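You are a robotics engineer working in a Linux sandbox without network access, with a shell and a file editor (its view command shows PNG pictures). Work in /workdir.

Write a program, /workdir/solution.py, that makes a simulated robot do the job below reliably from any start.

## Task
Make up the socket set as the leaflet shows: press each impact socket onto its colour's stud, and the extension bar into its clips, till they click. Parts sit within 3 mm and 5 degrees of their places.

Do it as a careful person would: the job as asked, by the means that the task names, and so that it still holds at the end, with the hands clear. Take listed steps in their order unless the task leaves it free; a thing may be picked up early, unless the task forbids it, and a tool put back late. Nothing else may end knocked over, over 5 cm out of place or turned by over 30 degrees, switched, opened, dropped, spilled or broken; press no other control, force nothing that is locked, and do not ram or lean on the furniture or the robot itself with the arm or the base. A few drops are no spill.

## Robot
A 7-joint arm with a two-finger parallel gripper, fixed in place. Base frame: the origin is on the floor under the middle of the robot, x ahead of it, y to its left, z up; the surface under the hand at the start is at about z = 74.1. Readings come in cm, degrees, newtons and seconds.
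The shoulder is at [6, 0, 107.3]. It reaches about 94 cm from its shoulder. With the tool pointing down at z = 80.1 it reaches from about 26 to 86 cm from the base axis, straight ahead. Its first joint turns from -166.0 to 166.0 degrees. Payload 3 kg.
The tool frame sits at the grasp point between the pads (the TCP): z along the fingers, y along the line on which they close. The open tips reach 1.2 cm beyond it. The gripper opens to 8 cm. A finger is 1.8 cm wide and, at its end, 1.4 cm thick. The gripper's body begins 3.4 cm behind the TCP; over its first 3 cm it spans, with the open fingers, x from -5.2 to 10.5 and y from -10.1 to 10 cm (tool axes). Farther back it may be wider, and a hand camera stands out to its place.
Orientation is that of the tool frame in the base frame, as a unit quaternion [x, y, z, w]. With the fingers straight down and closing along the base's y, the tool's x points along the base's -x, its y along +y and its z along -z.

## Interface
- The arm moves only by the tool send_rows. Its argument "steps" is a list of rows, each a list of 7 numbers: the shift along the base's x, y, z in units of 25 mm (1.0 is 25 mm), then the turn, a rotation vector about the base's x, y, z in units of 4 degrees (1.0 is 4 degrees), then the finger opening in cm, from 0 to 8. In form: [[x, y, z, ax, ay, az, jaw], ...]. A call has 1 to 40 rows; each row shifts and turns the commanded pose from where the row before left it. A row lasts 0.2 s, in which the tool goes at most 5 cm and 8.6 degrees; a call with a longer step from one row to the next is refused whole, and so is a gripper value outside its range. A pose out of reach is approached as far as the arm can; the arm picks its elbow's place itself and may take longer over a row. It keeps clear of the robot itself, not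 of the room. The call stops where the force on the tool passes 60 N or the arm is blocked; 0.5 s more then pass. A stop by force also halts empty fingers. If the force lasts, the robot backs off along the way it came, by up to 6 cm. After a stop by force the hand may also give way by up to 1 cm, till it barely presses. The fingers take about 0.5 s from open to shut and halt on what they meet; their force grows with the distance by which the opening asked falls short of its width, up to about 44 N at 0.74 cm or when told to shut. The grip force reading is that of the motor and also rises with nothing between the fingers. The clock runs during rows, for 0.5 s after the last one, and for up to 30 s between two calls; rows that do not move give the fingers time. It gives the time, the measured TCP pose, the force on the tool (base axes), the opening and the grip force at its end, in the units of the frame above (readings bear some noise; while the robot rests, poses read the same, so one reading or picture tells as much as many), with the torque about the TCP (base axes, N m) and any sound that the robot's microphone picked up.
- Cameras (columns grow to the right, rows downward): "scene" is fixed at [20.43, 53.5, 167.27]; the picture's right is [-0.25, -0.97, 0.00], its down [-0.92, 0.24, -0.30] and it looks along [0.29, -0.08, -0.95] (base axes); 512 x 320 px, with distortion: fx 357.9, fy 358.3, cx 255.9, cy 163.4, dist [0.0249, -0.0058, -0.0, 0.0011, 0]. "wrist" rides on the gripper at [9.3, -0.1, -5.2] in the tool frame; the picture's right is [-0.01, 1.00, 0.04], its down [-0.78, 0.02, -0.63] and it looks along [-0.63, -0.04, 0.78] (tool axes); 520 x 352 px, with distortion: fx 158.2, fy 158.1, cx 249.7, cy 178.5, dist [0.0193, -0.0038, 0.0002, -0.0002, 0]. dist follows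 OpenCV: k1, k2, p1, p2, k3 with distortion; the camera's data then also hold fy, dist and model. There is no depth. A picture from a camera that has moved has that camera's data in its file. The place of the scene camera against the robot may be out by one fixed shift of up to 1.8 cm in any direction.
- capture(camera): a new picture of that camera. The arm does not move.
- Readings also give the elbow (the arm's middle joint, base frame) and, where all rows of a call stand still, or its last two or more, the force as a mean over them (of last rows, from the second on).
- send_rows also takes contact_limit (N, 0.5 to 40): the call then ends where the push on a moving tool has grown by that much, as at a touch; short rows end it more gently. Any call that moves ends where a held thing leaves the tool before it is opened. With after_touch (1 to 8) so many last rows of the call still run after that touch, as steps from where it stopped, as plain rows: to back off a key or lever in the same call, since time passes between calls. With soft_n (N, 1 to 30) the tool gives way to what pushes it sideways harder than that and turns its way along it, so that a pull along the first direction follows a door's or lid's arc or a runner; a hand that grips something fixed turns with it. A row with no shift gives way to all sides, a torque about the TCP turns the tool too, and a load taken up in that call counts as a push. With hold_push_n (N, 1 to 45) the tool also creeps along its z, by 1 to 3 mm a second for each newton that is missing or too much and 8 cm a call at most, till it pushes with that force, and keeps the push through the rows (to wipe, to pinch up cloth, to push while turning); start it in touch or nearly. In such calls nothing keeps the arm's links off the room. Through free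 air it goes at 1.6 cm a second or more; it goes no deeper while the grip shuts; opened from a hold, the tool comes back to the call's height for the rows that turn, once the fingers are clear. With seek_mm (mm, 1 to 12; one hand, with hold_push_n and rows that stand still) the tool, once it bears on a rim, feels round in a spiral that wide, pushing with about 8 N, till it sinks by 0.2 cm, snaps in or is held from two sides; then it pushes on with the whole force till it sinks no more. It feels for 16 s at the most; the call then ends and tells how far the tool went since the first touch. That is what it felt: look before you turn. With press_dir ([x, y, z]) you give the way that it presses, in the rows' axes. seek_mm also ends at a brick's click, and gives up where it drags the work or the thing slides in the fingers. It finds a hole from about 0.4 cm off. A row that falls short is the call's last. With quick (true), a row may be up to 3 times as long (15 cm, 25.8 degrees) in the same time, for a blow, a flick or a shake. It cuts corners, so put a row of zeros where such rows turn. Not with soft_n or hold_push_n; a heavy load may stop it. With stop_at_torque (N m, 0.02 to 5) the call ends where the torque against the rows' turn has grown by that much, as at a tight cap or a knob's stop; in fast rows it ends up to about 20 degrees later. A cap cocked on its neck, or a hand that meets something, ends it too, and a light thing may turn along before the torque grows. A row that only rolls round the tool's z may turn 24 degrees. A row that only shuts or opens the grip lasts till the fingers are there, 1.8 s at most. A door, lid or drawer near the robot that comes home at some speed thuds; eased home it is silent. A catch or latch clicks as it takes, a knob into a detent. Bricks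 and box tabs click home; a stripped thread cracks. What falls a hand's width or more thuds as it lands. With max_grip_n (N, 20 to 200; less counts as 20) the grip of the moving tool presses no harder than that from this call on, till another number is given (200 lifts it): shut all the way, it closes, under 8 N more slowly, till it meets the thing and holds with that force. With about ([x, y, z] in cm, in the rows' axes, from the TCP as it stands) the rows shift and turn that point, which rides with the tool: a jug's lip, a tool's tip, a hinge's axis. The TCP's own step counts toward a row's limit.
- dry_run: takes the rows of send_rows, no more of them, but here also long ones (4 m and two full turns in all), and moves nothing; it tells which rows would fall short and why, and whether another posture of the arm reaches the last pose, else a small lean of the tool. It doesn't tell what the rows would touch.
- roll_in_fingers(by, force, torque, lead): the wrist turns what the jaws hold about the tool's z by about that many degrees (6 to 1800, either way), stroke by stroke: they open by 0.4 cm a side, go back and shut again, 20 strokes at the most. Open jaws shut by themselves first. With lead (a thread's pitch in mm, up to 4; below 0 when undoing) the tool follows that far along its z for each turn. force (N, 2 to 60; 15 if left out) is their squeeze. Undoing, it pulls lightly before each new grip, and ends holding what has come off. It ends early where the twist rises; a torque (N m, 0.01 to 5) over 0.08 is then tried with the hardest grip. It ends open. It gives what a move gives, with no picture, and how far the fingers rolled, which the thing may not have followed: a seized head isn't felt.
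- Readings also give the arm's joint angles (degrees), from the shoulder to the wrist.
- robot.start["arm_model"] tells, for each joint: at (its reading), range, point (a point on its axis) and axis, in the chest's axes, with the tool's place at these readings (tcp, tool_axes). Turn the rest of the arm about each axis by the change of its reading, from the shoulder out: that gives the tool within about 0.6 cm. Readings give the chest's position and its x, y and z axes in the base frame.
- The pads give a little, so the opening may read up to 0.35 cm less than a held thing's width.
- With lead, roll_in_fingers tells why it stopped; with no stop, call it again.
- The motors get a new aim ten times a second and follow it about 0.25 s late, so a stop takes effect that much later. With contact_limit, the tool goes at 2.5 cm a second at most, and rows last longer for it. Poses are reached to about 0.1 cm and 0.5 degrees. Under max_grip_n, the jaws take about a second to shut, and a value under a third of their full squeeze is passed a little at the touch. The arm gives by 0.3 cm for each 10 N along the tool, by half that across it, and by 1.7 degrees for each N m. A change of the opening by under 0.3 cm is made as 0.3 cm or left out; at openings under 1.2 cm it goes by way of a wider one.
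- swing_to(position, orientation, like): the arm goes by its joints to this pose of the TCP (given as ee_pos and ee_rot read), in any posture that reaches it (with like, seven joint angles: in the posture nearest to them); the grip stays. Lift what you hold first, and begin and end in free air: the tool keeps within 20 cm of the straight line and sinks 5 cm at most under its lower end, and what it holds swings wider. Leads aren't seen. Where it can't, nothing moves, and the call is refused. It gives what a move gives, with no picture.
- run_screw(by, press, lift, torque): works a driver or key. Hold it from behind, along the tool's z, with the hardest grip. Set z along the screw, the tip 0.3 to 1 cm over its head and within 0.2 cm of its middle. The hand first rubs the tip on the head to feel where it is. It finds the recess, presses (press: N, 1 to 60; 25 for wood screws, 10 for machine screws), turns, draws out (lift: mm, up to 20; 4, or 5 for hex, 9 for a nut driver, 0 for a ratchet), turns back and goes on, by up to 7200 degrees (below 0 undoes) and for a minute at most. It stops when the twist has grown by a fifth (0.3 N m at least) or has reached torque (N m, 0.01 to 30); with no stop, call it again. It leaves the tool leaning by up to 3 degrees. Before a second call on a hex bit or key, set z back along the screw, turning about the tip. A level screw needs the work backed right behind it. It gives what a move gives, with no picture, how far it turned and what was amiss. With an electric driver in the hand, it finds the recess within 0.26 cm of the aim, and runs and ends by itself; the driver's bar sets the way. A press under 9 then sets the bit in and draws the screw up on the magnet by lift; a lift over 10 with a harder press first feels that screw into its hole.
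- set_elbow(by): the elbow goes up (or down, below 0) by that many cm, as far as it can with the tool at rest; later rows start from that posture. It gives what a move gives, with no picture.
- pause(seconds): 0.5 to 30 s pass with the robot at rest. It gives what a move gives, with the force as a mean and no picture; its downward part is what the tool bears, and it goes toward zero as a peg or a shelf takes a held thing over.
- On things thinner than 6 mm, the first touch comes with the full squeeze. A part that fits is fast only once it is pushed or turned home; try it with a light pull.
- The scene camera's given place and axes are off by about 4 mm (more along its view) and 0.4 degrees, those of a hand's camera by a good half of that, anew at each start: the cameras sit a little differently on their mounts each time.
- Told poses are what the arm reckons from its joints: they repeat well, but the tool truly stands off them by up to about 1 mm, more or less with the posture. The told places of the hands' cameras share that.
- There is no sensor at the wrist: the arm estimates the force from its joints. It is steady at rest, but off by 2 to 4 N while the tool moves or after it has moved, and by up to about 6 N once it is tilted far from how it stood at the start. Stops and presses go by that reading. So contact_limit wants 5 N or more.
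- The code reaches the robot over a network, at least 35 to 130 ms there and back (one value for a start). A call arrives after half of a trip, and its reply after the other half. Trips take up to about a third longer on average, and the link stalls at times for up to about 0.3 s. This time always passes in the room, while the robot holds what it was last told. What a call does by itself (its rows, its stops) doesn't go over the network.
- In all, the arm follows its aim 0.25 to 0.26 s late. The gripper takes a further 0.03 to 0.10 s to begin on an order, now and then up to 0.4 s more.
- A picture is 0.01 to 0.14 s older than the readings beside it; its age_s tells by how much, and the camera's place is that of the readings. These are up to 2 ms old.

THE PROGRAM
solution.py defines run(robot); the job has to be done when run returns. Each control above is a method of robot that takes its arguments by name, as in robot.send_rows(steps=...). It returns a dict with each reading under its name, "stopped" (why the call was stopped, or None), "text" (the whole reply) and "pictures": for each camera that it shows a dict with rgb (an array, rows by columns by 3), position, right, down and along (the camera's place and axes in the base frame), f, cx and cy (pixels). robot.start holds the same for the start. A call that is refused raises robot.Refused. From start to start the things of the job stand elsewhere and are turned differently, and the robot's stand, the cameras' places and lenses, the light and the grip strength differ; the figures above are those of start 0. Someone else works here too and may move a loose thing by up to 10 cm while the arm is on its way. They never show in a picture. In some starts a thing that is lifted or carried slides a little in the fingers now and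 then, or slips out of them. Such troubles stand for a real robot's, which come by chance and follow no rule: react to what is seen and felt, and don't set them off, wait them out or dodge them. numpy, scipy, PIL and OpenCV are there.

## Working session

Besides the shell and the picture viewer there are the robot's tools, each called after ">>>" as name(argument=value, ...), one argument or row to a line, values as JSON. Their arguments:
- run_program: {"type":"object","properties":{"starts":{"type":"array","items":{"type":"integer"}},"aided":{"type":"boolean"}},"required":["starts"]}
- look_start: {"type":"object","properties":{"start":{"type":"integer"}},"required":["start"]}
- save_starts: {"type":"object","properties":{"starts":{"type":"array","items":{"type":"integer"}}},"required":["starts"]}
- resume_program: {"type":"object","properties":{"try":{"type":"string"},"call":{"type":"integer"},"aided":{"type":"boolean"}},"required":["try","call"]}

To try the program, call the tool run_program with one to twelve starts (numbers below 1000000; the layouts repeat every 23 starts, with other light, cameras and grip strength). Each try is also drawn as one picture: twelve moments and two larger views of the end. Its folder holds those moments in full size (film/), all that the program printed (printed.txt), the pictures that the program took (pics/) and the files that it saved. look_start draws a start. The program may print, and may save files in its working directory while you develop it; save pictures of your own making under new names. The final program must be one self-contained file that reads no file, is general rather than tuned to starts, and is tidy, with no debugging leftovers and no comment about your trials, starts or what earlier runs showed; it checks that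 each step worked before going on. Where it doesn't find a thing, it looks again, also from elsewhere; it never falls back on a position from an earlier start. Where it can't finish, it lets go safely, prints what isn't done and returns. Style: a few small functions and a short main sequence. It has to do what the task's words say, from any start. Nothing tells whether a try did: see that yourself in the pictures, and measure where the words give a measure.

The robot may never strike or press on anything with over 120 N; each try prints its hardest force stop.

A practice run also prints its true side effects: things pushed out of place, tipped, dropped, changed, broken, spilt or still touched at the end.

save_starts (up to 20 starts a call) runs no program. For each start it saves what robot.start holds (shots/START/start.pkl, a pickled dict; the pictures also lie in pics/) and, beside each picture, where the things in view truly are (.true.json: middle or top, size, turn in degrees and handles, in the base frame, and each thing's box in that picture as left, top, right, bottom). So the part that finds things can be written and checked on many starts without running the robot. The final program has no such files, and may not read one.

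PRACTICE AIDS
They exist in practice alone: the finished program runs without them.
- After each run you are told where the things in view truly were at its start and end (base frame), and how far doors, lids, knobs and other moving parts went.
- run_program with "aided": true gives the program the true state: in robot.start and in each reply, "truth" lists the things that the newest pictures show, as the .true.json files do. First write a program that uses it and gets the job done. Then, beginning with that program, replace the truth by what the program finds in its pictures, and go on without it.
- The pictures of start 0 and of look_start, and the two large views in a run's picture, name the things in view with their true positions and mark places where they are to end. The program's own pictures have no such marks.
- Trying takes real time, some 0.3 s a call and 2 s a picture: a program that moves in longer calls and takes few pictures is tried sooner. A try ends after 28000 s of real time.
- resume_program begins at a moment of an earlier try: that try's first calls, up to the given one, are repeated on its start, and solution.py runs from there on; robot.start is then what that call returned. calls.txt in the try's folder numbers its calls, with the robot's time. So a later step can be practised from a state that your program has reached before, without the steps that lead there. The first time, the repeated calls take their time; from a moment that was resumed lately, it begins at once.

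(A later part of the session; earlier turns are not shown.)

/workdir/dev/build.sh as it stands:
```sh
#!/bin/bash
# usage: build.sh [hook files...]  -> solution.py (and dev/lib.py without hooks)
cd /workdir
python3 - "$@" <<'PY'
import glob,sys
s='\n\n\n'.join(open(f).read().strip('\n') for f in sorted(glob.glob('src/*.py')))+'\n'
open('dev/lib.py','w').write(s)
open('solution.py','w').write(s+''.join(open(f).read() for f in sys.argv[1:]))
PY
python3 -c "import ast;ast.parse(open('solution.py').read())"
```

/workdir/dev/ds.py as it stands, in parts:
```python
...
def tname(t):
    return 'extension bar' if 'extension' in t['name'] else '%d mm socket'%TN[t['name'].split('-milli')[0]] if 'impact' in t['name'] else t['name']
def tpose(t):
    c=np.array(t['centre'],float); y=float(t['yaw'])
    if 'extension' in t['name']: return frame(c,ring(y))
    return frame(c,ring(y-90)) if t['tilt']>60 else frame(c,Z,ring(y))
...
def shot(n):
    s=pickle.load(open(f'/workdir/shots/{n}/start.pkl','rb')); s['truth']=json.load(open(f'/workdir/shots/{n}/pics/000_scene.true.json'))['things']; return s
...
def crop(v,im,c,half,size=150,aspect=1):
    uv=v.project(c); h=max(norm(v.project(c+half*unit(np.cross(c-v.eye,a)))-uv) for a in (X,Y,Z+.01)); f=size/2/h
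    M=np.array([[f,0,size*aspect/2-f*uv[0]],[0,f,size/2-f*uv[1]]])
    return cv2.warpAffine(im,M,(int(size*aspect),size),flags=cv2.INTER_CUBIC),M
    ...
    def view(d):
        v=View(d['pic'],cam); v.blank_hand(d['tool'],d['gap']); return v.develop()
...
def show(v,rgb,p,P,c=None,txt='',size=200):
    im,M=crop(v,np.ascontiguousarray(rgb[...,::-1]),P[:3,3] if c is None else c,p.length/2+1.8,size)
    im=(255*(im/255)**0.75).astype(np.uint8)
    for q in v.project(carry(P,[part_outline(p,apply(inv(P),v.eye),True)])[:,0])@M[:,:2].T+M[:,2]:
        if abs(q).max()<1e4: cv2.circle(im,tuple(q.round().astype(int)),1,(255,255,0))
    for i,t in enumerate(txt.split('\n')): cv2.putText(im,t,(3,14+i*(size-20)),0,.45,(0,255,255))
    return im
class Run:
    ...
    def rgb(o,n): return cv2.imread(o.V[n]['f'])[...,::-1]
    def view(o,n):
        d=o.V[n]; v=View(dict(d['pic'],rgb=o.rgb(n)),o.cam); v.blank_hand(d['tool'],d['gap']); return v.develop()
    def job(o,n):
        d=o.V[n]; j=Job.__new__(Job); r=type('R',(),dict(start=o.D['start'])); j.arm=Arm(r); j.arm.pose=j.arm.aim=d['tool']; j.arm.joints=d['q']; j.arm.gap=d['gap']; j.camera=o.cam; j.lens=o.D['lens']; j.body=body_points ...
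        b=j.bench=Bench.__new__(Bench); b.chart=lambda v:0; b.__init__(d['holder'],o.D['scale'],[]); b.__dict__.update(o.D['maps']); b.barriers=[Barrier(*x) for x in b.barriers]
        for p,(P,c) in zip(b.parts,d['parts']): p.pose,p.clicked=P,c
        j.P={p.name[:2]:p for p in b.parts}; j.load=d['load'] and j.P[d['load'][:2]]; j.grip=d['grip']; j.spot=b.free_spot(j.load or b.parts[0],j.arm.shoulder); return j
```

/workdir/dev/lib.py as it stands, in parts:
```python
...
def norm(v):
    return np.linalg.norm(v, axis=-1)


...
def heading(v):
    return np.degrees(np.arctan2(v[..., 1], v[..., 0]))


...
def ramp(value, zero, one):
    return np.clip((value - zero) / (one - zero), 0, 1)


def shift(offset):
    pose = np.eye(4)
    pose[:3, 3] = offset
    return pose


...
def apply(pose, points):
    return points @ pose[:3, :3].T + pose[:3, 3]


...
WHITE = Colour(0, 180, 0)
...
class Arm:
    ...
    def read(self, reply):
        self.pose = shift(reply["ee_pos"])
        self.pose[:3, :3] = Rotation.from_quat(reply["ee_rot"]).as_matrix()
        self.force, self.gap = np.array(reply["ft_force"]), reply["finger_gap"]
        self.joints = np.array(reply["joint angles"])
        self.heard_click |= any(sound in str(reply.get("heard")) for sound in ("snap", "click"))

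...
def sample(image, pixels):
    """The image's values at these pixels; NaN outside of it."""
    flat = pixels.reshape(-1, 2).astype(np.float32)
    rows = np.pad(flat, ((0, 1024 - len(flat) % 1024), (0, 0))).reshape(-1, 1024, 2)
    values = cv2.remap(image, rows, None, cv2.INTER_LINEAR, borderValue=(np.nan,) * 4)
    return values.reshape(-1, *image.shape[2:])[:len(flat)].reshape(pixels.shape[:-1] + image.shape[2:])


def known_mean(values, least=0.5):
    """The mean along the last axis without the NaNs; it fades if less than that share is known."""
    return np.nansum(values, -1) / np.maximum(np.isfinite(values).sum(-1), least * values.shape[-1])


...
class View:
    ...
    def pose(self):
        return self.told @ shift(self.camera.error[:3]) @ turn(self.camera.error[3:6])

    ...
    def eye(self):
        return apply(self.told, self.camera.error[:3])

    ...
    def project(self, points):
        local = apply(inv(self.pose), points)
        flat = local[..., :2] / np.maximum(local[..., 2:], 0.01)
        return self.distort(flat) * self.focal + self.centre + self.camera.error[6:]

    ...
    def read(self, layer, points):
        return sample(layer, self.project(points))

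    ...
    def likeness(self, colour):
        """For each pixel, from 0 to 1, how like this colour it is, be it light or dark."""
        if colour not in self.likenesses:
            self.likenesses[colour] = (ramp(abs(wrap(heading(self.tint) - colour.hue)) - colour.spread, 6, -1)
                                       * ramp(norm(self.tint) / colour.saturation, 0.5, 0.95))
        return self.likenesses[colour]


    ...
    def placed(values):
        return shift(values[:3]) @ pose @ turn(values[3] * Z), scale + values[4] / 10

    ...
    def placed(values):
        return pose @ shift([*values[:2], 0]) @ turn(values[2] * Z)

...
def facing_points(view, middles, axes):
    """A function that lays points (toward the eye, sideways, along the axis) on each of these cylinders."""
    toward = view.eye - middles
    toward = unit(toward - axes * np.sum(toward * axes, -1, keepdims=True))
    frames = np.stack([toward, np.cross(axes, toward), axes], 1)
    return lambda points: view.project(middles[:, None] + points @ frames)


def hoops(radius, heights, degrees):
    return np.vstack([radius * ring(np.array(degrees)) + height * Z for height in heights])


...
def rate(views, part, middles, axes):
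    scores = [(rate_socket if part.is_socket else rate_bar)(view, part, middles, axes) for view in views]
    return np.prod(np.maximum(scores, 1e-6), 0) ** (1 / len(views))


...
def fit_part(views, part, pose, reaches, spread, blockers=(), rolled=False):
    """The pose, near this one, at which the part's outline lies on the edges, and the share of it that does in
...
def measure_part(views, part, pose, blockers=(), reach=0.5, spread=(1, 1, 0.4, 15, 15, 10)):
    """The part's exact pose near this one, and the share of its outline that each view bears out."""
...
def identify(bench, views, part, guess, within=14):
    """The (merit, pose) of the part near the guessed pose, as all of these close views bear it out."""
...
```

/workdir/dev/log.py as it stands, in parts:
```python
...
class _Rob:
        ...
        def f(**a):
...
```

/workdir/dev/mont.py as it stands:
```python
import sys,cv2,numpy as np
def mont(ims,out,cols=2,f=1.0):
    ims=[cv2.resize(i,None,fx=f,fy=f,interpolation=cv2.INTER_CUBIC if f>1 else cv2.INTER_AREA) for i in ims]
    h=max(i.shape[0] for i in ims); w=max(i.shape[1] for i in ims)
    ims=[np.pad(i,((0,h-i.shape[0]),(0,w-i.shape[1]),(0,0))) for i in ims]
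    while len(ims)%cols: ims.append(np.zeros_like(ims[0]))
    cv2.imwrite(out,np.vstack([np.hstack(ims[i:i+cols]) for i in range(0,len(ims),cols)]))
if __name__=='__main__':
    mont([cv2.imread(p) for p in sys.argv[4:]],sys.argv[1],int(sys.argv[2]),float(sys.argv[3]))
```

```bash
cd /workdir && cat src/54_parts.py; cat dev/ds.py
```

```text
# ---------------------------------------------------------------- finding the parts


def facing_points(view, middles, axes):
    """A function that lays points (toward the eye, sideways, along the axis) on each of these cylinders."""
    toward = view.eye - middles
    toward = unit(toward - axes * np.sum(toward * axes, -1, keepdims=True))
    frames = np.stack([toward, np.cross(axes, toward), axes], 1)
    return lambda points: view.project(middles[:, None] + points @ frames)


def hoops(radius, heights, degrees):
    return np.vstack([radius * ring(np.array(degrees)) + height * Z for height in heights])


def rate_socket(view, part, middles, axes):
    """From 0 to 1, how well the view shows this socket at each of these places:
    a band of its colour on a body that is darker than the band and than the ground."""
    place, radius, length = facing_points(view, middles, axes), part.radius, part.length
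    near = np.where(np.sum((view.eye - middles) * axes, -1) > 0, 1, -1)[:, None, None] * Z + X + Y
    low, high = part.band
    band, above, below = (place(hoops(radius, heights, range(-56, 57, 28)))
                          for heights in ([low + 0.3, high - 0.3], [high + 0.38], [low - 0.35, -0.43 * length]))
    inside, outside = (place(near * np.vstack([
        hoops(radius + out, [-0.4 * length, 0, 0.4 * length], (-88, 88)),
        hoops(radius + out, [length / 2 + max(out, 0)], range(100, 261, 40)),
        hoops(radius + max(out, 0), [-length / 2 - out], range(-60, 61, 40))])) for out in (-0.22, 0.3))
    likeness = view.likeness(part.colour)
    light = known_mean(sample(view.value, band), 0.1) + 1e-3
    stands_out = np.maximum(ramp(sample(view.value, outside) / sample(view.value, inside), 1.0, 1.5),
                            ramp(sample(view.ground, outside) - sample(view.ground, inside), 0, 0.7))
    score = known_mean(sample(likeness, band)) * known_mean(stands_out, 0.7) ** 2
    score *= known_mean(ramp(sample(view.value, inside), 0.6, 0.3)) * np.where(axes[:, 2] < -0.5, 0.6, 1)
    end = place(near * np.vstack([hoops(share * radius, [length / 2], range(0, 360, 60)) for share in (0.5, 0.85)]))
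    as_light = sample(view.value, end) / (known_mean(sample(view.value, outside), 0.1)[:, None] + 1e-3)
    score *= known_mean(1 - sample(view.ground, end) * ramp(as_light, 0.5, 0.8), 0.2)
    for wall in (above, below):
        share = sample(view.value, wall) / light[:, None]
        unlike = ramp(share, 0.9, 0.4) if part.colour == WHITE else 1 - sample(likeness, wall) * ramp(share, 0.4, 0.9)
        score *= 0.1 + 0.9 * known_mean(unlike)
    return score * (ramp(light, 0.2, 0.4) if part.colour == WHITE else ramp(light, 0.08, 0.14))


def rate_bar(view, part, middles, axes):
    """From 0 to 1, how well the view shows the bar at each of these places: grey, and unlike what is beside it."""
    place, score = facing_points(view, middles, axes), 1
    (thick, start, neck), (shaft, _, _), (tip, _, end) = part.sections
    for radius, heights, outward in ((thick, np.linspace(start + 0.4, neck - 0.3, 3), None),
                                     (shaft, np.linspace(neck + 1.1, 0, 4), None),
                                     (tip, np.linspace(1.5, end - 0.5, 5), None),
                                     (thick, [start + 0.4], -Z), (tip, [end - 0.4], Z)):
        inner = hoops(0.6 * radius, heights, (-90, 90))
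        outer = hoops(radius + 0.5, heights, (-90, 90)) if outward is None else inner + (0.6 + radius / 2) * outward
        inner, outer = place(inner), place(outer)
        lighter = np.log(sample(view.value, inner) / sample(view.value, outer))
        unlike = (ramp(norm(sample(view.tint, inner) - sample(view.tint, outer)), 0.04, 0.25)
                  + 0.7 * ramp(lighter, 0.05, 0.45) + 0.5 * ramp(-lighter, 0.1, 0.6))
        grey = sample(view.likeness(WHITE), inner) * ramp(sample(view.value, inner), 0.1, 0.22)
        score = score * (0.1 + 0.9 * known_mean(grey * np.minimum(unlike, 1), 0.3)) ** (1 if outward is None else 0.4)
    return score


def rate(views, part, middles, axes):
    scores = [(rate_socket if part.is_socket else rate_bar)(view, part, middles, axes) for view in views]
    return np.prod(np.maximum(scores, 1e-6), 0) ** (1 / len(views))


def seed_rays(view, part, height, near, within):
    """Rays through the pixels that look most like the part's band or shaft, where they pass near that place."""
    size = int(view.focal[0] * part.radius / max(view.eye[2] - height, 8)) // 2 * 2 + 3
    if part.is_socket:
        darkest = cv2.erode(np.nan_to_num(view.value, nan=1), np.ones((size + 2, size + 2)))
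        promise = view.likeness(part.colour) * ramp(view.value / darkest, 1, 4) * ramp(darkest, 0.5, 0.25)
        promise = np.nan_to_num(promise * ramp(view.value, 0.08, 0.5 if part.colour == WHITE else 0.2))
    else:
        grey = np.nan_to_num(view.likeness(WHITE) * ramp(view.value, 0.1, 0.3))
        promise = grey - cv2.blur(grey, (4 * size + 1,) * 2)
    promise = cv2.GaussianBlur(promise, (0, 0), size / 5)
    rows, columns = np.nonzero((promise == cv2.dilate(promise, np.ones((size, size)))) & (promise > 0.04))
    rays = view.rays(np.stack([columns, rows], 1)[np.argsort(-promise[rows, columns])])
    spots = view.eye + rays * (height - view.eye[2]) / np.minimum(rays[:, 2:], -0.01)
    return rays[norm((spots - near)[:, :2]) < within][:150]


def improve(views, part, middles, axes):
    """Hill-climb from each of these places; gives the scores, middles and axes reached."""
    random, rows = np.random.default_rng(0), np.arange(len(middles))
    for spread in (0.6, 0.5, 0.35, 0.25, 0.15):
        moves, tilts = random.normal(0, spread, (2, 40, 3)) * np.linspace(0, 1.5, 40)[:, None]
        middles, axes = middles[:, None] + moves * [1, 1, 0.3], unit(axes[:, None] + tilts * [1, 1, 0.3] / part.length)
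        scores = rate(views, part, middles.reshape(-1, 3), axes.reshape(-1, 3)).reshape(len(rows), -1)
        scores, middles, axes = (values[rows, scores.argmax(1)] for values in (scores, middles, axes))
    return scores, middles, axes


def spot_part(view, part, ground, near, within, count=4):
    """The likeliest (score, pose) of the part, lying or standing a little over that ground height near a place."""
    ground += 0.45 if part.is_socket else 1
    rays = seed_rays(view, part, ground + 2, near, within)[:, None]
    if part.is_socket:
        axes = np.vstack([Z, -Z, ring(np.arange(0, 360, 20))])
        seen = part.band.mean() * axes - part.radius * unit(rays - axes * np.sum(rays * axes, -1, keepdims=True))
    else:
        axes = np.repeat(ring(np.arange(0, 360, 6)), 9, 0)
        seen = axes * np.tile(np.linspace(-6, 4, 9), 60)[:, None] + 0 * rays
    heights = ground + np.array([part.rest_height(axis) for axis in axes]) + seen[..., 2]
    middles = view.eye + rays * ((heights - view.eye[2]) / rays[..., 2])[..., None] - seen
    if not len(rays):
        return []
    scores = rate([view], part, middles.reshape(-1, 3), np.tile(axes, (len(rays), 1))).reshape(len(rays), -1)
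    seeds = np.argsort(-scores.max(1))[:3 * count, None]
    ways = np.c_[np.argsort(-scores, 1)[seeds[:, 0], :3], 0 * seeds]  # the best three, and the first
    scores, middles, axes = improve([view], part, middles[seeds, ways].reshape(-1, 3), axes[ways.ravel()])
    found = []
    for i in np.argsort(-scores):
        if all(norm(middles[i] - pose[:3, 3]) > 1.5 or axes[i] @ pose[:3, 2] < 0.7 for _, pose in found):
            found.append((scores[i], frame(middles[i], axes[i])))
    return found[:count]


def fit_part(views, part, pose, reaches, spread, blockers=(), rolled=False):
    """The pose, near this one, at which the part's outline lies on the edges, and the share of it that does in
    each view. The spread tells how far it may be off: along the base's x, y and z, and in swing, lean and roll."""
    level = frame(pose[:3, 3], pose[:3, 2])
    shapes = {view: part_outline(part, apply(inv(pose), view.eye), rolled) for view in views}

    def placed(values):
        return shift(values[:3]) @ level @ turn(values[3:]) @ inv(level) @ pose

    values, on_edge = fit_outline(views, lambda values, view: carry(placed(values), [shapes[view]]), np.zeros(6),
                                  reaches, lambda values: values / spread, blockers=blockers,
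                                  lightness=0.4 if part.is_socket else 0.12)
    return placed(values), on_edge


def find_roll(views, part, pose):
    """The pose, rolled round the part's axis as the polygons on its ends and the numbers on a socket show.
    A number is printed at each corner of the square hole."""
    rolls, around = np.arange(0, 180, 2), np.arange(0, 360, 2)
    merit = np.zeros(len(rolls))
    for view in views:
        eye = apply(inv(pose), view.eye)
        for end, shape in zip((-part.length / 2, part.length / 2), part.ends):
            openness = unit(eye - end * Z)[2] * np.sign(end)
            if openness > 0.2:
                outlines = np.concatenate([carry(pose @ turn(roll * Z), [polygon(*shape, end)]) for roll in rolls])
                contrast = contrast_across(view, outlines, np.arange(-2, 2.1, 0.5), 1)[2][:, 4]
                strength = known_mean(np.sqrt(contrast).reshape(len(rolls), -1))
                merit += openness * (strength - strength.mean()) / (strength.mean() + 0.02)
        if part.is_socket:
            wall = hoops(part.radius, part.length * np.linspace(-0.37, -0.14, 8), around)
            ink = np.log(view.read(view.value, apply(pose, wall)).reshape(8, -1).max(0))
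            weight = np.isfinite(ink) * ramp(np.sum(unit(eye - wall[:len(around)]) * ring(around), 1), 0.25, 0.8)
            numbers = ramp(abs(wrap(around - rolls[:, None] - 45, 90)) * np.radians(part.radius) / part.ends[0][1], 1.15, 0.85)
            shading = np.c_[np.ones(len(around)), ring(around)[:, :2]] * weight[:, None]
            flatten = (np.eye(len(around)) - shading @ np.linalg.pinv(shading)) * weight
            merit += weight.max() * unit(numbers @ flatten.T) @ unit(flatten @ np.nan_to_num(ink))
    return pose @ turn(rolls[merit.argmax()] * Z)


def measure_part(views, part, pose, blockers=(), reach=0.5, spread=(1, 1, 0.4, 15, 15, 10)):
    """The part's exact pose near this one, and the share of its outline that each view bears out."""
    for reaches in ((reach, 0.7 * reach), (0.3, 0.2)):
        pose, _ = fit_part(views, part, pose, reaches, spread, blockers)
    pose, sight = find_roll(views, part, pose), unit(pose[:3, 3] - views[0].eye)
    fits = [fit_part(views, part, shift(depth * sight) @ pose, (0.17, 0.14, 0.12), spread, blockers, rolled=True)
            for depth in ((0, -0.5, 0.5) if len(views) == 1 else (0,))]
    return max(fits, key=lambda fit: fit[1].sum())


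def gather_leads(bench, views, part):
    """The poses at which these distant views seem to show the part, the likeliest first."""
    hits = [(score, pose, index) for index, view in enumerate(views)
            for score, pose in spot_part(view, part, bench.table, bench.holder[:3, 3], 70)
            if bench.has_room(part, pose, -1)]
    if not hits:
        return []
    scores, poses, sources = map(np.array, zip(*hits))
    near = norm(poses[:, None, :2, 3] - poses[:, :2, 3]) < 2
    support = sum((near * scores * (sources == source)).max(1) for source in set(sources)) + scores / 100
    leads = []
    for i in np.argsort(-support):
        if support[i] > 0.04 and all(norm((poses[i] - lead)[:2, 3]) > 6 for lead in leads):
            leads.append(poses[i])
    return leads[:4]


def identify(bench, views, part, guess, within=14):
    """The (merit, pose) of the part near the guessed pose, as all of these close views bear it out."""
    near = guess[:3, 3]
    grounds = [bench.table] + [bench.holder[2, 3]] * int(bench.holder_gap(near) < 4)
    glimpses = sorted(((score, pose, view) for view, ground in product(views, grounds)
                       for score, pose in spot_part(view, part, ground, near, within, 3)), key=first)
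    starts = [(near, guess[:3, 2])]
    for _, pose, view in glimpses[-5:]:
        sight = view.eye - pose[:3, 3]
        middles = pose[:3, 3] + np.arange(-1.5, 3, 0.25)[:, None] * sight / sight[2] * (len(views) > 1)
        for axis in (pose[:3, 2], -pose[:3, 2]):
            starts.append((middles[rate(views, part, middles, np.tile(axis, (len(middles), 1))).argmax()], axis))
    scores, middles, axes = improve(views, part, *map(np.array, zip(*starts)))
    best = 0, guess
    for i in np.argsort(-scores)[:3]:
        if scores[i] > max(0.03, scores.max() / 3):
            pose, shares = measure_part(views, part, frame(middles[i], axes[i]), bench.placed(part))
            score = rate(views, part, pose[None, :3, 3], pose[None, :3, 2])[0]
            best = max(best, (score * shares.min() ** 3 * bench.has_room(part, pose), pose), key=first)
    return best
import sys,pickle,glob,json,time
sys.path.insert(0,'/workdir/dev')
from lib import *
from mont import mont
np.set_printoptions(precision=2,suppress=True,linewidth=170)
TN={'fifteen':15,'seventeen':17,'nineteen':19,'twenty-one':21,'twenty-two':22,'twenty-four':24,'twenty-seven':27,'thirty':30}
def tname(t):
    return 'extension bar' if 'extension' in t['name'] else '%d mm socket'%TN[t['name'].split('-milli')[0]] if 'impact' in t['name'] else t['name']
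def tpose(t):
    c=np.array(t['centre'],float); y=float(t['yaw'])
    if 'extension' in t['name']: return frame(c,ring(y))
    return frame(c,ring(y-90)) if t['tilt']>60 else frame(c,Z,ring(y))
def hpose(h):
    S=h['size'][0]/23.67
    return shift([*h['centre'][:2],h['foot_top_z'][0]+1.45*S])@turn(h['yaw']*Z),S
def load(n):
    return pickle.load(open(glob.glob(f'/workdir/runs/01[123]_start{n}/data.pkl')[0],'rb'))
def shot(n):
    s=pickle.load(open(f'/workdir/shots/{n}/start.pkl','rb')); s['truth']=json.load(open(f'/workdir/shots/{n}/pics/000_scene.true.json'))['things']; return s
def bgr(p): return np.ascontiguousarray(p['rgb'][...,::-1])
def crop(v,im,c,half,size=150,aspect=1):
    uv=v.project(c); h=max(norm(v.project(c+half*unit(np.cross(c-v.eye,a)))-uv) for a in (X,Y,Z+.01)); f=size/2/h
    M=np.array([[f,0,size*aspect/2-f*uv[0]],[0,f,size/2-f*uv[1]]])
    return cv2.warpAffine(im,M,(int(size*aspect),size),flags=cv2.INTER_CUBIC),M
def setup(n):
    P,s,err,white=pickle.load(open('/workdir/dev/calib.pkl','rb'))[n]; cam=Camera(); cam.error,cam.white=err,white; D=load(n)
    def view(d):
        v=View(d['pic'],cam); v.blank_hand(d['tool'],d['gap']); return v.develop()
    return D,Bench(P,s,[view(d) for d in D[:6]]),view
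def show(v,rgb,p,P,c=None,txt='',size=200):
    im,M=crop(v,np.ascontiguousarray(rgb[...,::-1]),P[:3,3] if c is None else c,p.length/2+1.8,size)
    im=(255*(im/255)**0.75).astype(np.uint8)
    for q in v.project(carry(P,[part_outline(p,apply(inv(P),v.eye),True)])[:,0])@M[:,:2].T+M[:,2]:
        if abs(q).max()<1e4: cv2.circle(im,tuple(q.round().astype(int)),1,(255,255,0))
    for i,t in enumerate(txt.split('\n')): cv2.putText(im,t,(3,14+i*(size-20)),0,.45,(0,255,255))
    return im
class Run:
    def __init__(o,pat):
        o.dir=sorted(glob.glob('/workdir/runs/'+pat))[-1]; o.D=pickle.load(open(o.dir+'/data.pkl','rb')); o.cam=Camera(); o.cam.__dict__.update(o.D['camera'])
        fs=sorted(glob.glob(o.dir+'/pics/*_wrist.png'),key=lambda f:int(f.split('/')[-1].split('_')[0]))[1:]; o.V={d['n']:dict(d,f=f) for d,f in zip(o.D['V'],fs)}; o.parts={p.name[:2]:p for p in make_parts(o.D['scale'] or 1)}
    def rgb(o,n): return cv2.imread(o.V[n]['f'])[...,::-1]
    def view(o,n):
        d=o.V[n]; v=View(dict(d['pic'],rgb=o.rgb(n)),o.cam); v.blank_hand(d['tool'],d['gap']); return v.develop()
    def job(o,n):
        d=o.V[n]; j=Job.__new__(Job); r=type('R',(),dict(start=o.D['start'])); j.arm=Arm(r); j.arm.pose=j.arm.aim=d['tool']; j.arm.joints=d['q']; j.arm.gap=d['gap']; j.camera=o.cam; j.lens=o.D['lens']; j.body=body_points(j.lens)
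        b=j.bench=Bench.__new__(Bench); b.chart=lambda v:0; b.__init__(d['holder'],o.D['scale'],[]); b.__dict__.update(o.D['maps']); b.barriers=[Barrier(*x) for x in b.barriers]
        for p,(P,c) in zip(b.parts,d['parts']): p.pose,p.clicked=P,c
        j.P={p.name[:2]:p for p in b.parts}; j.load=d['load'] and j.P[d['load'][:2]]; j.grip=d['grip']; j.spot=b.free_spot(j.load or b.parts[0],j.arm.shoulder); return j
```

```bash
cd /workdir && cat src/40_view.py src/50_edges.py
```

```text
# ---------------------------------------------------------------- pictures


def tint(colour):
    """A vector that hardly changes in a shadow: its heading is the hue, its length the saturation."""
    return np.log(colour + 0.03) @ unit(np.float32([[1, 0, -1], [-1, 2, -1]])).T


def sample(image, pixels):
    """The image's values at these pixels; NaN outside of it."""
    flat = pixels.reshape(-1, 2).astype(np.float32)
    rows = np.pad(flat, ((0, 1024 - len(flat) % 1024), (0, 0))).reshape(-1, 1024, 2)
    values = cv2.remap(image, rows, None, cv2.INTER_LINEAR, borderValue=(np.nan,) * 4)
    return values.reshape(-1, *image.shape[2:])[:len(flat)].reshape(pixels.shape[:-1] + image.shape[2:])


def known_mean(values, least=0.5):
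    """The mean along the last axis without the NaNs; it fades if less than that share is known."""
    return np.nansum(values, -1) / np.maximum(np.isfinite(values).sum(-1), least * values.shape[-1])


class Camera:
    """What is learnt about a camera: its white, and the errors of its told data
    (shift, turn, and shift of the picture's centre)."""

    def __init__(self):
        self.white, self.error = None, np.zeros(8)

    def learn_white(self, colours, share):
        """Take this share of the colours, the lightest that aren't overexposed, for white."""
        colours = np.reshape(colours, (-1, 3))
        colours = colours[np.nan_to_num(colours.max(1), nan=255) < 252]
        if len(colours):
            self.white = np.median(colours[colours.min(1) >= np.quantile(colours.min(1), 1 - share)], 0)


class View:
    """One picture, with the means to go between it and the base frame."""

    def __init__(self, picture, camera):
        self.camera, self.rgb = camera, picture["rgb"].astype(np.float32)
        self.told = frame(picture["position"], np.array(picture["along"]), np.array(picture["right"]))
        self.focal = np.array([picture["f"], picture.get("fy", picture["f"])])
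        self.centre = np.array([picture["cx"], picture["cy"]]) - 0.5
        self.distortion = np.array(picture.get("dist", np.zeros(5)), float)
        self.widest = np.sum((0.56 * np.array(self.rgb.shape[1::-1]) / self.focal) ** 2)

    @property
    def pose(self):
        return self.told @ shift(self.camera.error[:3]) @ turn(self.camera.error[3:6])

    @property
    def eye(self):
        return apply(self.told, self.camera.error[:3])

    def relative_to(self, pose):
        """The same picture, with this pose in the place of the base frame."""
        view = copy(self)
        view.told = inv(pose) @ self.told
        return view

    def distort(self, flat):
        x, y = flat[..., 0], flat[..., 1]
        k1, k2, p1, p2, k3 = self.distortion
        r = np.minimum(x * x + y * y, self.widest)
        gain = 1 + r * (k1 + r * (k2 + r * k3)) + 2 * np.clip(p1 * y + p2 * x, -0.1, 0.1)
        return np.stack([x * gain + p2 * r, y * gain + p1 * r], -1)

    def project(self, points):
        local = apply(inv(self.pose), points)
        flat = local[..., :2] / np.maximum(local[..., 2:], 0.01)
        return self.distort(flat) * self.focal + self.centre + self.camera.error[6:]

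    def rays(self, pixels):
        flat = seen = (pixels - self.centre - self.camera.error[6:]) / self.focal
        for _ in range(8):
            flat = flat + seen - self.distort(flat)
        return unit(flat @ self.pose[:3, :2].T + self.pose[:3, 2])

    def zoom(self, points):
        """Pixels to a cm at these points."""
        return self.focal[0] / np.maximum(apply(inv(self.pose), points)[..., 2], 1)

    def read(self, layer, points):
        return sample(layer, self.project(points))

    def cover(self, points):
        """A mask of what the convex hull of these points covers."""
        corners = np.clip(self.project(points), -5000, 5000).round().astype(np.int32)
        mask = np.zeros(self.rgb.shape[:2], np.uint8)
        return cv2.dilate(cv2.fillConvexPoly(mask, cv2.convexHull(corners), 1), np.ones((5, 5))) > 0

    def blank_hand(self, tool, jaw):
        """Mark the pixels that show the gripper itself as unknown."""
        for side in (-1, 1):
            finger = finger_points(jaw, side)
            outer = np.vstack([finger[13::2], finger[-5::2] - Z])
            for piece in (finger[:18], np.vstack([outer, outer - 1.7 * side * Y])):
                self.rgb[self.cover(apply(tool, piece))] = np.nan
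        self.rgb[self.cover(apply(tool, grid([2.0], np.linspace(-11, 11, 9), [-3.4, -6.5])))] = np.nan

    def develop(self):
        """Work out the layers in which things are sought."""
        colour = cv2.GaussianBlur(self.rgb, (3, 3), 0.5) / self.camera.white
        self.tint, self.value = tint(colour), colour.max(-1) + 0.02
        self.likenesses = {WHITE: ramp(norm(self.tint), 0.26, 0.14)}
        self.ground = np.maximum(self.likeness(TABLE_COLOUR), self.likeness(BOARD_COLOUR))
        return self

    def likeness(self, colour):
        """For each pixel, from 0 to 1, how like this colour it is, be it light or dark."""
        if colour not in self.likenesses:
            self.likenesses[colour] = (ramp(abs(wrap(heading(self.tint) - colour.hue)) - colour.spread, 6, -1)
                                       * ramp(norm(self.tint) / colour.saturation, 0.5, 0.95))
        return self.likenesses[colour]
# ---------------------------------------------------------------- fitting outlines to edges
# An outline is an array of points, each with the direction of the edge that it lies on.


def arc(radius, height, degrees):
    return np.stack([radius * ring(degrees) + height * Z, ring(degrees + 90)], 1)


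def line(start, end, count):
    points = np.linspace(start, end, count)
    return np.stack([points, np.tile(unit(points[-1] - points[0]), (count, 1))], 1)


def carry(pose, outlines):
    return np.concatenate(outlines) @ pose[:3, :3].T + [pose[:3, 3], np.zeros(3)]


def polygon(flats, half_width, height):
    corners = half_width / np.cos(np.pi / flats) * ring((np.arange(flats + 1) + 0.5) * 360 / flats) + height * Z
    return np.concatenate([line(0.8 * a + 0.2 * b, 0.2 * a + 0.8 * b, 4) for a, b in zip(corners, corners[1:])])


def part_outline(part, eye, rolled):
    """The edges that the part shows to this eye, all in its own frame. The polygon on its
    end is left out unless it is known how the part is rolled."""
    facing, half = heading(eye), part.length / 2
    if part.is_socket:
        sides, ends = [(part.radius, -0.9 * half, 0.9 * half)], [(part.radius, -half), (part.radius, half)]
        pieces = [arc(part.radius, height, facing + np.linspace(-55, 55, 12)) for height in part.band]
    else:
        sides = [(radius, low + 0.7, high - 0.2) for radius, low, high in part.sections[:2]]
        ends, pieces = [(part.radius, -half), (part.sections[2, 0], half)], []
    for (radius, low, high), side in product(sides, (-1, 1)):
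        grazing = radius * ring(facing + side * np.degrees(np.arccos(min(1, radius / norm(eye[:2])))))
        pieces.append(line(grazing + low * Z, grazing + high * Z, int(6 + 1.8 * (high - low))))
    end_on = norm(eye[:2]) - part.radius < 0.12 * abs(eye[2])
    pieces = [] if end_on else pieces
    for (radius, end), (flats, half_width) in zip(ends, part.ends):
        openness = unit(eye - end * Z)[2] * np.sign(end)
        if openness > 0.3:
            around = facing + np.arange(0, 360, 15)
            pieces += [arc(radius, end, around if end_on else around[5:-4])] * int(radius > 1.2 * half_width)
            pieces += [polygon(flats, half_width, end)] * int(rolled or not pieces)
        elif not end_on:
            pieces.append(arc(radius, end, facing + 180 * (openness > 0) + np.linspace(-65, 65, 12)))
    return np.concatenate(pieces)


def hidden(points, eye, blockers):
    """Which points lie behind one of these (part, pose)."""
    toward, behind = unit(eye - points), np.zeros(len(points), bool)
    for part, pose in blockers:
        nearest = dot(pose[:3, 3] - points, toward)[:, None]
        ways = np.maximum(nearest + np.arange(-0.7, 0.71, 0.4 / part.length) * part.length, 0.3)
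        behind |= part.gap(pose, points[:, None] + ways[..., None] * toward[:, None]).min(1) < -0.08
    return behind


def contrast_across(view, outline, offsets, lightness):
    """For each point of an outline: its pixel, the normal there, and the contrast along that normal,
    in which a change of mere lightness counts by the given share."""
    pixels = view.project(outline[:, 0])
    along = unit(view.project(outline[:, 0] + 0.01 * outline[:, 1]) - pixels)
    normals = along[:, ::-1] * [1, -1]
    across = pixels[:, None] + offsets[:, None] * normals[:, None]
    profiles = sum(sample(view.rgb, across + step * along[:, None]) for step in (-1, 0, 1)) / 3
    change = ndimage.gaussian_filter1d(profiles / view.camera.white, 1.6, 1, order=1, mode="nearest", truncate=2.5)
    return pixels, normals, norm(change - (1 - lightness) * change.mean(-1, keepdims=True))


def find_edges(view, outline, reach, blockers=(), lightness=0.4):
    """The edge within reach (cm) of each point of an outline: its place, its normal,
    and whether there is one (NaN where the point is not in sight)."""
    reach = np.clip(reach * view.zoom(outline[:, :1]), 1.6, 14)
    offsets = np.arange(-reach.max() - 1.5, reach.max() + 1.6, 0.5)
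    pixels, normals, contrast = contrast_across(view, outline, offsets, lightness)
    seen = ~np.any(np.isnan(contrast) & (abs(offsets) < reach / 2), 1) & ~hidden(outline[:, 0], view.eye, blockers)
    before, middle, after, offsets = contrast[:, :-2], contrast[:, 1:-1], contrast[:, 2:], offsets[1:-1]
    peaks = np.where((middle >= before) & (middle > after) & (abs(offsets) < reach), middle, 0)
    best = np.arange(len(peaks)), np.argmax(peaks * np.exp(-(offsets / reach) ** 2 / 2), 1)
    found = peaks[best] > 0.003
    offset = offsets + (before - after) / np.minimum(before - 2 * middle + after, -1e-6) / 4
    return pixels + np.where(found, offset[best], 0)[:, None] * normals, normals, np.where(seen, found, np.nan)


def fit_outline(views, outline_for, guess, reaches, pull, **options):
    """The values for which outline_for(values, view) lies on the edges in the views while pull(values)
    stays small, and for each view the share of the outline in sight that then lies on an edge."""
    def errors(values):
        return np.concatenate([np.sum((view.project(outline_for(values, view)[:, 0]) - places) * normals, 1)
                               for view, (places, normals, _) in zip(views, edges)] + [pull(values)])

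    values = np.array(guess, float)
    for reach in reaches:
        edges = [find_edges(view, outline_for(values, view), reach, **options) for view in views]
        found = np.concatenate([found for _, _, found in edges])
        start = left = errors(values)
        slopes = np.stack([errors(values + nudge) - start for nudge in 1e-3 * np.eye(len(values))], 1) / 1e-3
        for tolerance in np.geomspace(10 * reach, max(2 * reach, 0.4), 8):
            weights = np.ones(len(start))
            weights[:len(found)] = (found == 1) / np.hypot(tolerance, left[:len(found)])
            change = np.linalg.lstsq(slopes * weights[:, None], -start * weights, rcond=None)[0]
            left = start + slopes @ change
        values = values + change
    zooms = [view.zoom(outline_for(values, view)[:, 0]) for view in views]
    on_edge = found * (abs(errors(values)[:len(found)]) < np.maximum(0.9, 0.06 * np.concatenate(zooms)))
    on_edge = np.split(on_edge, np.cumsum([len(zoom) for zoom in zooms])[:-1])
    return values, np.array([known_mean(points, 0.25) for points in on_edge])
```

```bash
cd /workdir
cat dev/mont.py; rm -f v/a.png; python3 - <<'E'
import sys; sys.path.insert(0,'dev')
from ds import *
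R=Run('028_start6'); ims=[]
for n in (636,640,687,691,696,700):
    v=R.view(n); t=R.V[n]['all']['extension bar']; P=tpose(t); p=R.parts['ex']
    im,M=crop(v,np.ascontiguousarray(R.rgb(n)[...,::-1]),P[:3,3],9,330); ims.append(im)
    P2,sh=measure_part([v],p,P)
    pts=apply(P2,np.linspace(-6,5,8)[:,None]*Z)
    print(n,rate([v],p,P2[None,:3,3],P2[None,:3,2]),sh,(P2-P)[:3,3],'val',v.read(v.value,pts),'sat',norm(v.read(v.tint,pts)),'hue',heading(v.read(v.tint,pts)).round(), 'beside',v.read(v.value,pts[3]+2*P2[:3,1]),v.read(v.tint,pts[3]+2*P2[:3,1]))
cv2.imwrite('v/a.png',np.vstack([np.hstack(ims[:3]),np.hstack(ims[3:])]))
E
```

```text
import sys,cv2,numpy as np
def mont(ims,out,cols=2,f=1.0):
    ims=[cv2.resize(i,None,fx=f,fy=f,interpolation=cv2.INTER_CUBIC if f>1 else cv2.INTER_AREA) for i in ims]
    h=max(i.shape[0] for i in ims); w=max(i.shape[1] for i in ims)
    ims=[np.pad(i,((0,h-i.shape[0]),(0,w-i.shape[1]),(0,0))) for i in ims]
    while len(ims)%cols: ims.append(np.zeros_like(ims[0]))
    cv2.imwrite(out,np.vstack([np.hstack(ims[i:i+cols]) for i in range(0,len(ims),cols)]))
if __name__=='__main__':
    mont([cv2.imread(p) for p in sys.argv[4:]],sys.argv[1],int(sys.argv[2]),float(sys.argv[3]))
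636 [0.41] [0.85] [ 0.27 -0.05 -0.33] val [0.48 0.45 0.37 0.38 0.4  0.49 0.51 0.55] sat [0.03 0.05 0.08 0.08 0.06 0.06 0.06 0.04] hue [44. 15.  9. 11. 15.  6.  6.  5.] beside 0.2344777 [0.42 0.06]
640 [0.55] [0.94] [-0.2  -0.23 -0.39] val [0.61 0.52 0.62 0.52 0.43 0.5  0.49 0.48] sat [0.02 0.04 0.03 0.03 0.07 0.06 0.07 0.07] hue [ 2.  8. -9.  2.  6.  7.  6.  5.] beside 0.39436474 [0.49 0.06]
687 [0.07] [0.7] [ 0.83  0.1  -0.98] val [0.44 0.47 0.57 0.61 0.62 0.7  0.71 0.71] sat [0.04 0.05 0.03 0.02 0.02 0.01 0.02 0.02] hue [25.  8. 20. 10.  3. 29. 15.  5.] beside 0.4537098 [-0.02  0.1 ]
691 [0.09] [0.82] [ 0.09  0.5  -0.41] val [0.4  0.51 0.61 0.59 0.59 0.57 0.56 0.57] sat [0.04 0.03 0.02 0.02 0.03 0.03 0.02 0.02] hue [14. 11.  2.  3. 13. 13. 14. 19.] beside 0.3901617 [-0.01  0.09]
696 [0.14] [0.77] [ 0.33 -0.44 -0.67] val [0.6  0.57 0.64 0.55 0.63 0.72 0.74 0.72] sat [0.02 0.02 0.02 0.02 0.01 0.   0.   0.01] hue [-6. -6.  9. 19. 19. 17. 39. 34.] beside 0.6244865 [-0.03  0.11]
700 [0.03] [0.8] [ 0.15  0.31 -0.4 ] val [0.35 0.57 0.51 0.55 0.59 0.66 0.68 0.67] sat [0.05 0.03 0.04 0.03 0.03 0.02 0.02 0.02] hue [48. -0. 17. 18. 19. 10. 13. 33.] beside 0.5273712 [-0.02  0.1 ]
```

View /workdir/v/a.png

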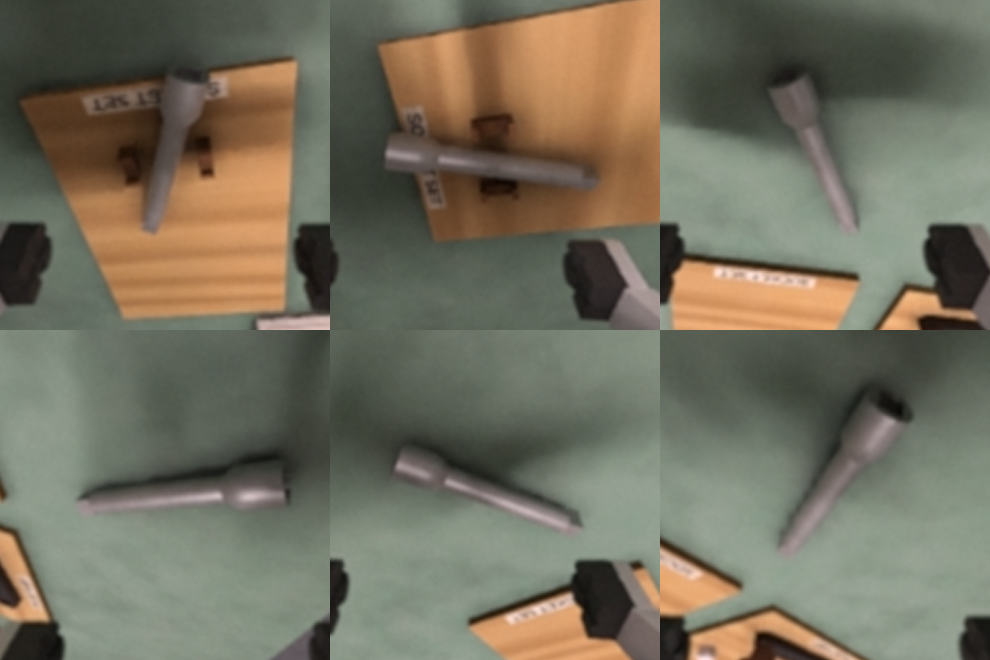

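```bash
cd /workdir && cat dev/t17.py; ls runs | tr '\n' ' '; python3 - <<'E'
import sys; sys.path.insert(0,'dev')
from ds import *
for n in range(0,40,3):
    s=shot(n); T={tname(t):t for t in s['truth']}
    if 'extension bar' in T and 'socket holder' in T: S=T['socket holder']['size'][0]/23.67; print(n,round(S,3),np.array(T['extension bar']['size'])/S,T['extension bar']['tilt'])
E
```

```text
# single-view identify on run pictures, where truth is in clear view
from ds import *
from multiprocessing import Pool
def one(r):
    R=Run(r); out=[]; ks=[k for k in R.V if k>40]; b=Bench.__new__(Bench); b.chart=lambda v:0; b.__init__(R.V[ks[0]]['holder'],R.D['scale'],[]); b.barriers=[]
    for n in ks:
        d=R.V[n]
        if d['gap']<7.5: continue
        v=R.view(n); b.holder=d['holder']
        for p,(P,c) in zip(b.parts,d['parts']): p.pose,p.clicked=None,c
        for p in b.parts:
            t=d['all'].get(p.name)
            if p.clicked or not t: continue
            c=np.array(t['centre']); uv=v.project(c)
            if norm(c-v.eye)<24 and abs(uv[0]-250)<70 and 90<uv[1]<240:
                m,P=identify(b,[v],p,shift(c+[3,2,0]) if NEW else c+[3,2,0]); out.append((r[4:],n,p.name[:2],m,9 if P is None else norm(P[:3,3]-c)))
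    return out
NEW=len(sys.argv)>2
if __name__=='__main__':
    O=sum(Pool(2).map(one,[f.split('/')[-1] for f in sorted(glob.glob('/workdir/runs/'+sys.argv[1]))]),[])
    bad=[o for o in O if o[4]>0.9 or o[3]<0.08]; print(len(O),len(bad),np.quantile([o[3] for o in O],[.05,.25,.5])); print('; '.join('%s %d %s %.2f %.1f'%o for o in bad))
002_start1 004_start0 005_start28 006_start9 007_start28 008_start28 009_start28 010_start28 011_start5 011_start8 012_start0 012_start1 012_start10 012_start11 012_start12 012_start2 012_start3 012_start4 012_start6 012_start7 012_start9 013_start13 013_start14 013_start15 013_start16 013_start17 013_start18 013_start19 013_start20 013_start21 013_start22 014_start0 015_start18 016_start18 017_start18 018_start0 018_start12 018_start14 018_start4 018_start5 018_start8 019_start14 020_start8 021_start8 022_start8 023_start8 024_start8 025_start14 025_start8 026_start8 027_start0 027_start28 028_start1 028_start2 028_start3 028_start6 028_start7 028_start9 0 0.951 [14.1   2.42  2.42] 10
3 0.925 [14.05  2.38  2.38] 10
6 0.925 [14.05  2.38  2.38] 11
9 1.022 [13.99  2.45  2.45] 10
12 1.031 [13.97  2.43  2.43] 10
15 0.925 [14.05  2.38  2.38] 11
18 0.925 [14.05  2.38  2.38] 10
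21 0.963 [14.02  2.39  2.39] 10
24 0.921 [14.01  2.39  2.39] 12
27 0.946 [14.05  2.43  2.43] 11
30 0.951 [14.1   2.42  2.42] 11
33 1.022 [14.08  2.45  2.45] 10
36 0.929 [14.09  2.37  2.37] 10
39 1.014 [14.    2.37  2.37] 10
```

```bash
cd /workdir && cat > dev/t19.py <<'E'
# bar identify: true merits (1 and 2 views) and false merits
from ds import *
from multiprocessing import Pool
def one(r):
    R=Run(r); out=[]; ks=[k for k in R.V if k>40 and R.V[k]['holder'] is not None]; prev=None; cnt=0
    for n in ks:
        d=R.V[n]; t=d['all'].get('extension bar')
        if d['gap']<7.5 or not t: prev=None; continue
        v=R.view(n); j=R.job(n); b=j.bench; p=j.P['ex']
        if p.clicked: continue
        c=np.array(t['centre']); uv=v.project(c)
        if norm(c-v.eye)<24 and abs(uv[0]-250)<90 and 70<uv[1]<250:
            m,P=identify(b,[v],p,shift(c+[3,2,0])); out.append(('T1',r[4:],n,m,norm(P[:3,3]-c)))
            if prev is not None: m,P=identify(b,[prev,v],p,shift(c+[3,2,0])); out.append(('T2',r[4:],n,m,norm(P[:3,3]-c)))
            prev=v
        else:
            prev=None; cnt+=1
            g=v.eye+v.pose[:3,2]*(b.table+1-v.eye[2])/min(v.pose[2,2],-.3)
            if cnt%3==0 and norm(g-c)>25:
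                m,P=identify(b,[v],p,shift(g),18)
                if norm(P[:3,3]-c)>8: out.append(('F',r[4:],n,m,0))
    return out
if __name__=='__main__':
    O=sum(Pool(2).map(one,[f.split('/')[-1] for a in sys.argv[1:] for f in sorted(glob.glob('/workdir/runs/'+a))],1),[])
    for k in ('T1','T2'):
        o=[x for x in O if x[0]==k]; print(k,len(o),np.quantile([x[3] for x in o],[.05,.25,.5]),'err',np.quantile([x[4] for x in o],[.5,.9]),'; '.join('%s %d %.2f %.1f'%x[1:] for x in o if x[3]<.12 or x[4]>(1.5 if k=='T1' else .4)))
    o=[x for x in O if x[0]=='F']; print('F',len(o),'; '.join('%s %d %.2f'%x[1:4] for x in o if x[3]>.03))
E
cd dev && time python3 t19.py '025*' '027*' '028*'
```

```text
T1 35 [0.   0.06 0.22] err [ 0.44 15.55] start14 130 0.16 1.6; start14 135 0.10 0.7; start0 43 0.28 2.0; start6 387 0.00 7.0; start6 651 0.10 0.4; start6 687 0.00 7.7; start6 691 0.02 13.2; start6 696 0.00 20.6; start6 700 0.00 8.9; start6 780 0.01 16.3; start6 784 0.00 17.7; start6 788 0.01 14.4; start7 404 0.01 21.7
T2 17 [0.  0.  0.2] err [ 0.09 17.45] start14 135 0.05 0.1; start6 691 0.00 12.4; start6 696 0.00 21.9; start6 700 0.00 10.8; start6 784 0.00 18.9; start6 788 0.00 16.5
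F 108 start8 330 0.03; start8 465 0.05; start1 158 0.03; start1 368 0.04; start6 717 0.08; start6 729 0.04; start6 771 0.06; start6 880 0.05; start6 908 0.04
real	0m42.609s
user	1m21.603s
sys	0m1.014s
```

```bash
cd /workdir && python3 - <<'E'
import re
f='src/54_parts.py'; s=open(f).read()
s=s.replace("""        unlike = (ramp(norm(sample(view.tint, inner) - sample(view.tint, outer)), 0.04, 0.25)
                  + 0.7 * ramp(lighter, 0.05, 0.45) + 0.5 * ramp(-lighter, 0.1, 0.6))
""","""        unlike = (ramp(norm(sample(view.tint, inner) - sample(view.tint, outer)), 0.04, 0.25)
                  + ramp(sample(view.ground, outer) - sample(view.ground, inner), 0.1, 0.8)
                  + 0.7 * ramp(lighter, 0.05, 0.45) + 0.5 * ramp(-lighter, 0.1, 0.6))
""")
s=s.replace("""        grey = np.nan_to_num(view.likeness(WHITE) * ramp(view.value, 0.1, 0.3))
""","""        grey = np.nan_to_num(view.likeness(WHITE) * (1 - view.ground) * ramp(view.value, 0.1, 0.3))
""")
open(f,'w').write(s)
E
dev/build.sh dev/log.py; cd dev && time python3 t19.py '025*' '027*' '028*'
```

```text
T1 35 [0.06 0.23 0.39] err [0.32 1.15] start14 135 0.09 0.2; start0 43 0.07 1.1; start6 387 0.00 14.7; start6 784 0.36 1.8; start7 404 0.05 4.0
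T2 17 [0.05 0.15 0.29] err [0.07 0.1 ] start14 135 0.06 0.1; start6 691 0.12 0.1; start6 696 0.12 0.1; start6 788 0.04 0.0
F 108 start14 526 0.03; start8 120 0.03; start0 154 0.04; start0 422 0.03; start0 489 0.04; start1 368 0.05; start1 558 0.03; start1 711 0.04; start6 717 0.16; start6 729 0.03; start6 823 0.09; start6 852 0.07; start6 880 0.08
real	0m42.067s
user	1m17.001s
sys	0m0.626s
```

```bash
cd /workdir && rm -f v/a.png; python3 - <<'E'
import sys; sys.path.insert(0,'dev')
from ds import *
import lib
ims=[]
def parts_of(view,part,P):
    middles,axes=P[None,:3,3],P[None,:3,2]
    place=facing_points(view,middles,axes); out=[]
    (thick, start, neck), (shaft, _, _), (tip, _, end) = part.sections
    for radius, heights, outward in ((thick, np.linspace(start + 0.4, neck - 0.3, 3), None),(shaft, np.linspace(neck + 1.1, 0, 4), None),(tip, np.linspace(1.5, end - 0.5, 5), None),(thick, [start + 0.4], -Z), (tip, [end - 0.4], Z)):
        inner = hoops(0.6 * radius, heights, (-90, 90))
        outer = hoops(radius + 0.5, heights, (-90, 90)) if outward is None else inner + (0.6 + radius / 2) * outward
        inner, outer = place(inner), place(outer)
        lighter = np.log(sample(view.value, inner) / sample(view.value, outer))
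        unlike = (ramp(norm(sample(view.tint, inner) - sample(view.tint, outer)), 0.04, 0.25)+ ramp(sample(view.ground, outer) - sample(view.ground, inner), 0.1, 0.8)+ 0.7 * ramp(lighter, 0.05, 0.45) + 0.5 * ramp(-lighter, 0.1, 0.6))
        grey = sample(view.likeness(WHITE), inner) * ramp(sample(view.value, inner), 0.1, 0.22)
        out.append(known_mean(grey*np.minimum(unlike,1),.3)[0])
    return np.array(out)
for r,ns in (('025_start14',(130,135)),('028_start6',(687,691)),('028_start6',(784,788)),('028_start6',(636,640)),('028_start6',(717,)),('028_start6',(823,)),('028_start6',(852,)),('028_start6',(880,))):
    R=Run(r); j=R.job(ns[-1]); b=j.bench; p=j.P['ex']; vs=[R.view(n) for n in ns]; v=vs[0]
    c=np.array(R.V[ns[-1]]['all']['extension bar']['centre']) if len(ns)>1 else v.eye+v.pose[:3,2]*(b.table+1-v.eye[2])/min(v.pose[2,2],-.3)
    m,P=identify(b,vs,p,shift(c+[3,2,0]*np.array(len(ns)>1)),18)
    P2,sh=fit_part(vs,p,P,(.12,),(1,1,.4,15,15,10),b.placed(p),True)
    for n,v,s in zip(ns,vs,sh):
        print(r,n,'%.2f'%m,'share %.2f'%s,parts_of(v,p,P),'h %.1f'%(P[2,3]-b.table)); ims.append(show(v,R.rgb(n),p,P,txt=str(n),size=250))
mont(ims,'v/a.png',4)
E
```

```text
025_start14 130 0.06 share 0.60 [0.83 0.91 0.95 0.89 0.42] h 1.9
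025_start14 135 0.06 share 0.93 [0.67 1.   0.94 0.   0.02] h 1.9
028_start6 687 0.12 share 0.55 [1.   1.   1.   1.   0.39] h 0.9
028_start6 691 0.12 share 0.72 [0.73 0.99 0.95 0.5  0.66] h 0.9
028_start6 784 0.04 share 0.43 [1.   1.   0.93 1.   0.71] h 0.9
028_start6 788 0.04 share 0.77 [0.8  0.92 1.   0.6  0.18] h 0.9
028_start6 636 0.29 share 0.73 [0.98 0.99 0.98 1.   0.96] h 1.8
028_start6 640 0.29 share 0.91 [0.8  1.   0.89 0.98 0.5 ] h 1.8
028_start6 717 0.16 share 0.95 [0.84 0.87 0.88 0.06 0.17] h 3.1
028_start6 823 0.09 share 0.73 [0.5  0.67 0.58 1.   1.  ] h 4.1
028_start6 852 0.07 share 0.62 [0.75 0.74 0.78 0.21 0.68] h 1.1
028_start6 880 0.08 share 0.63 [0.6  0.75 0.59 1.   1.  ] h 3.2
```

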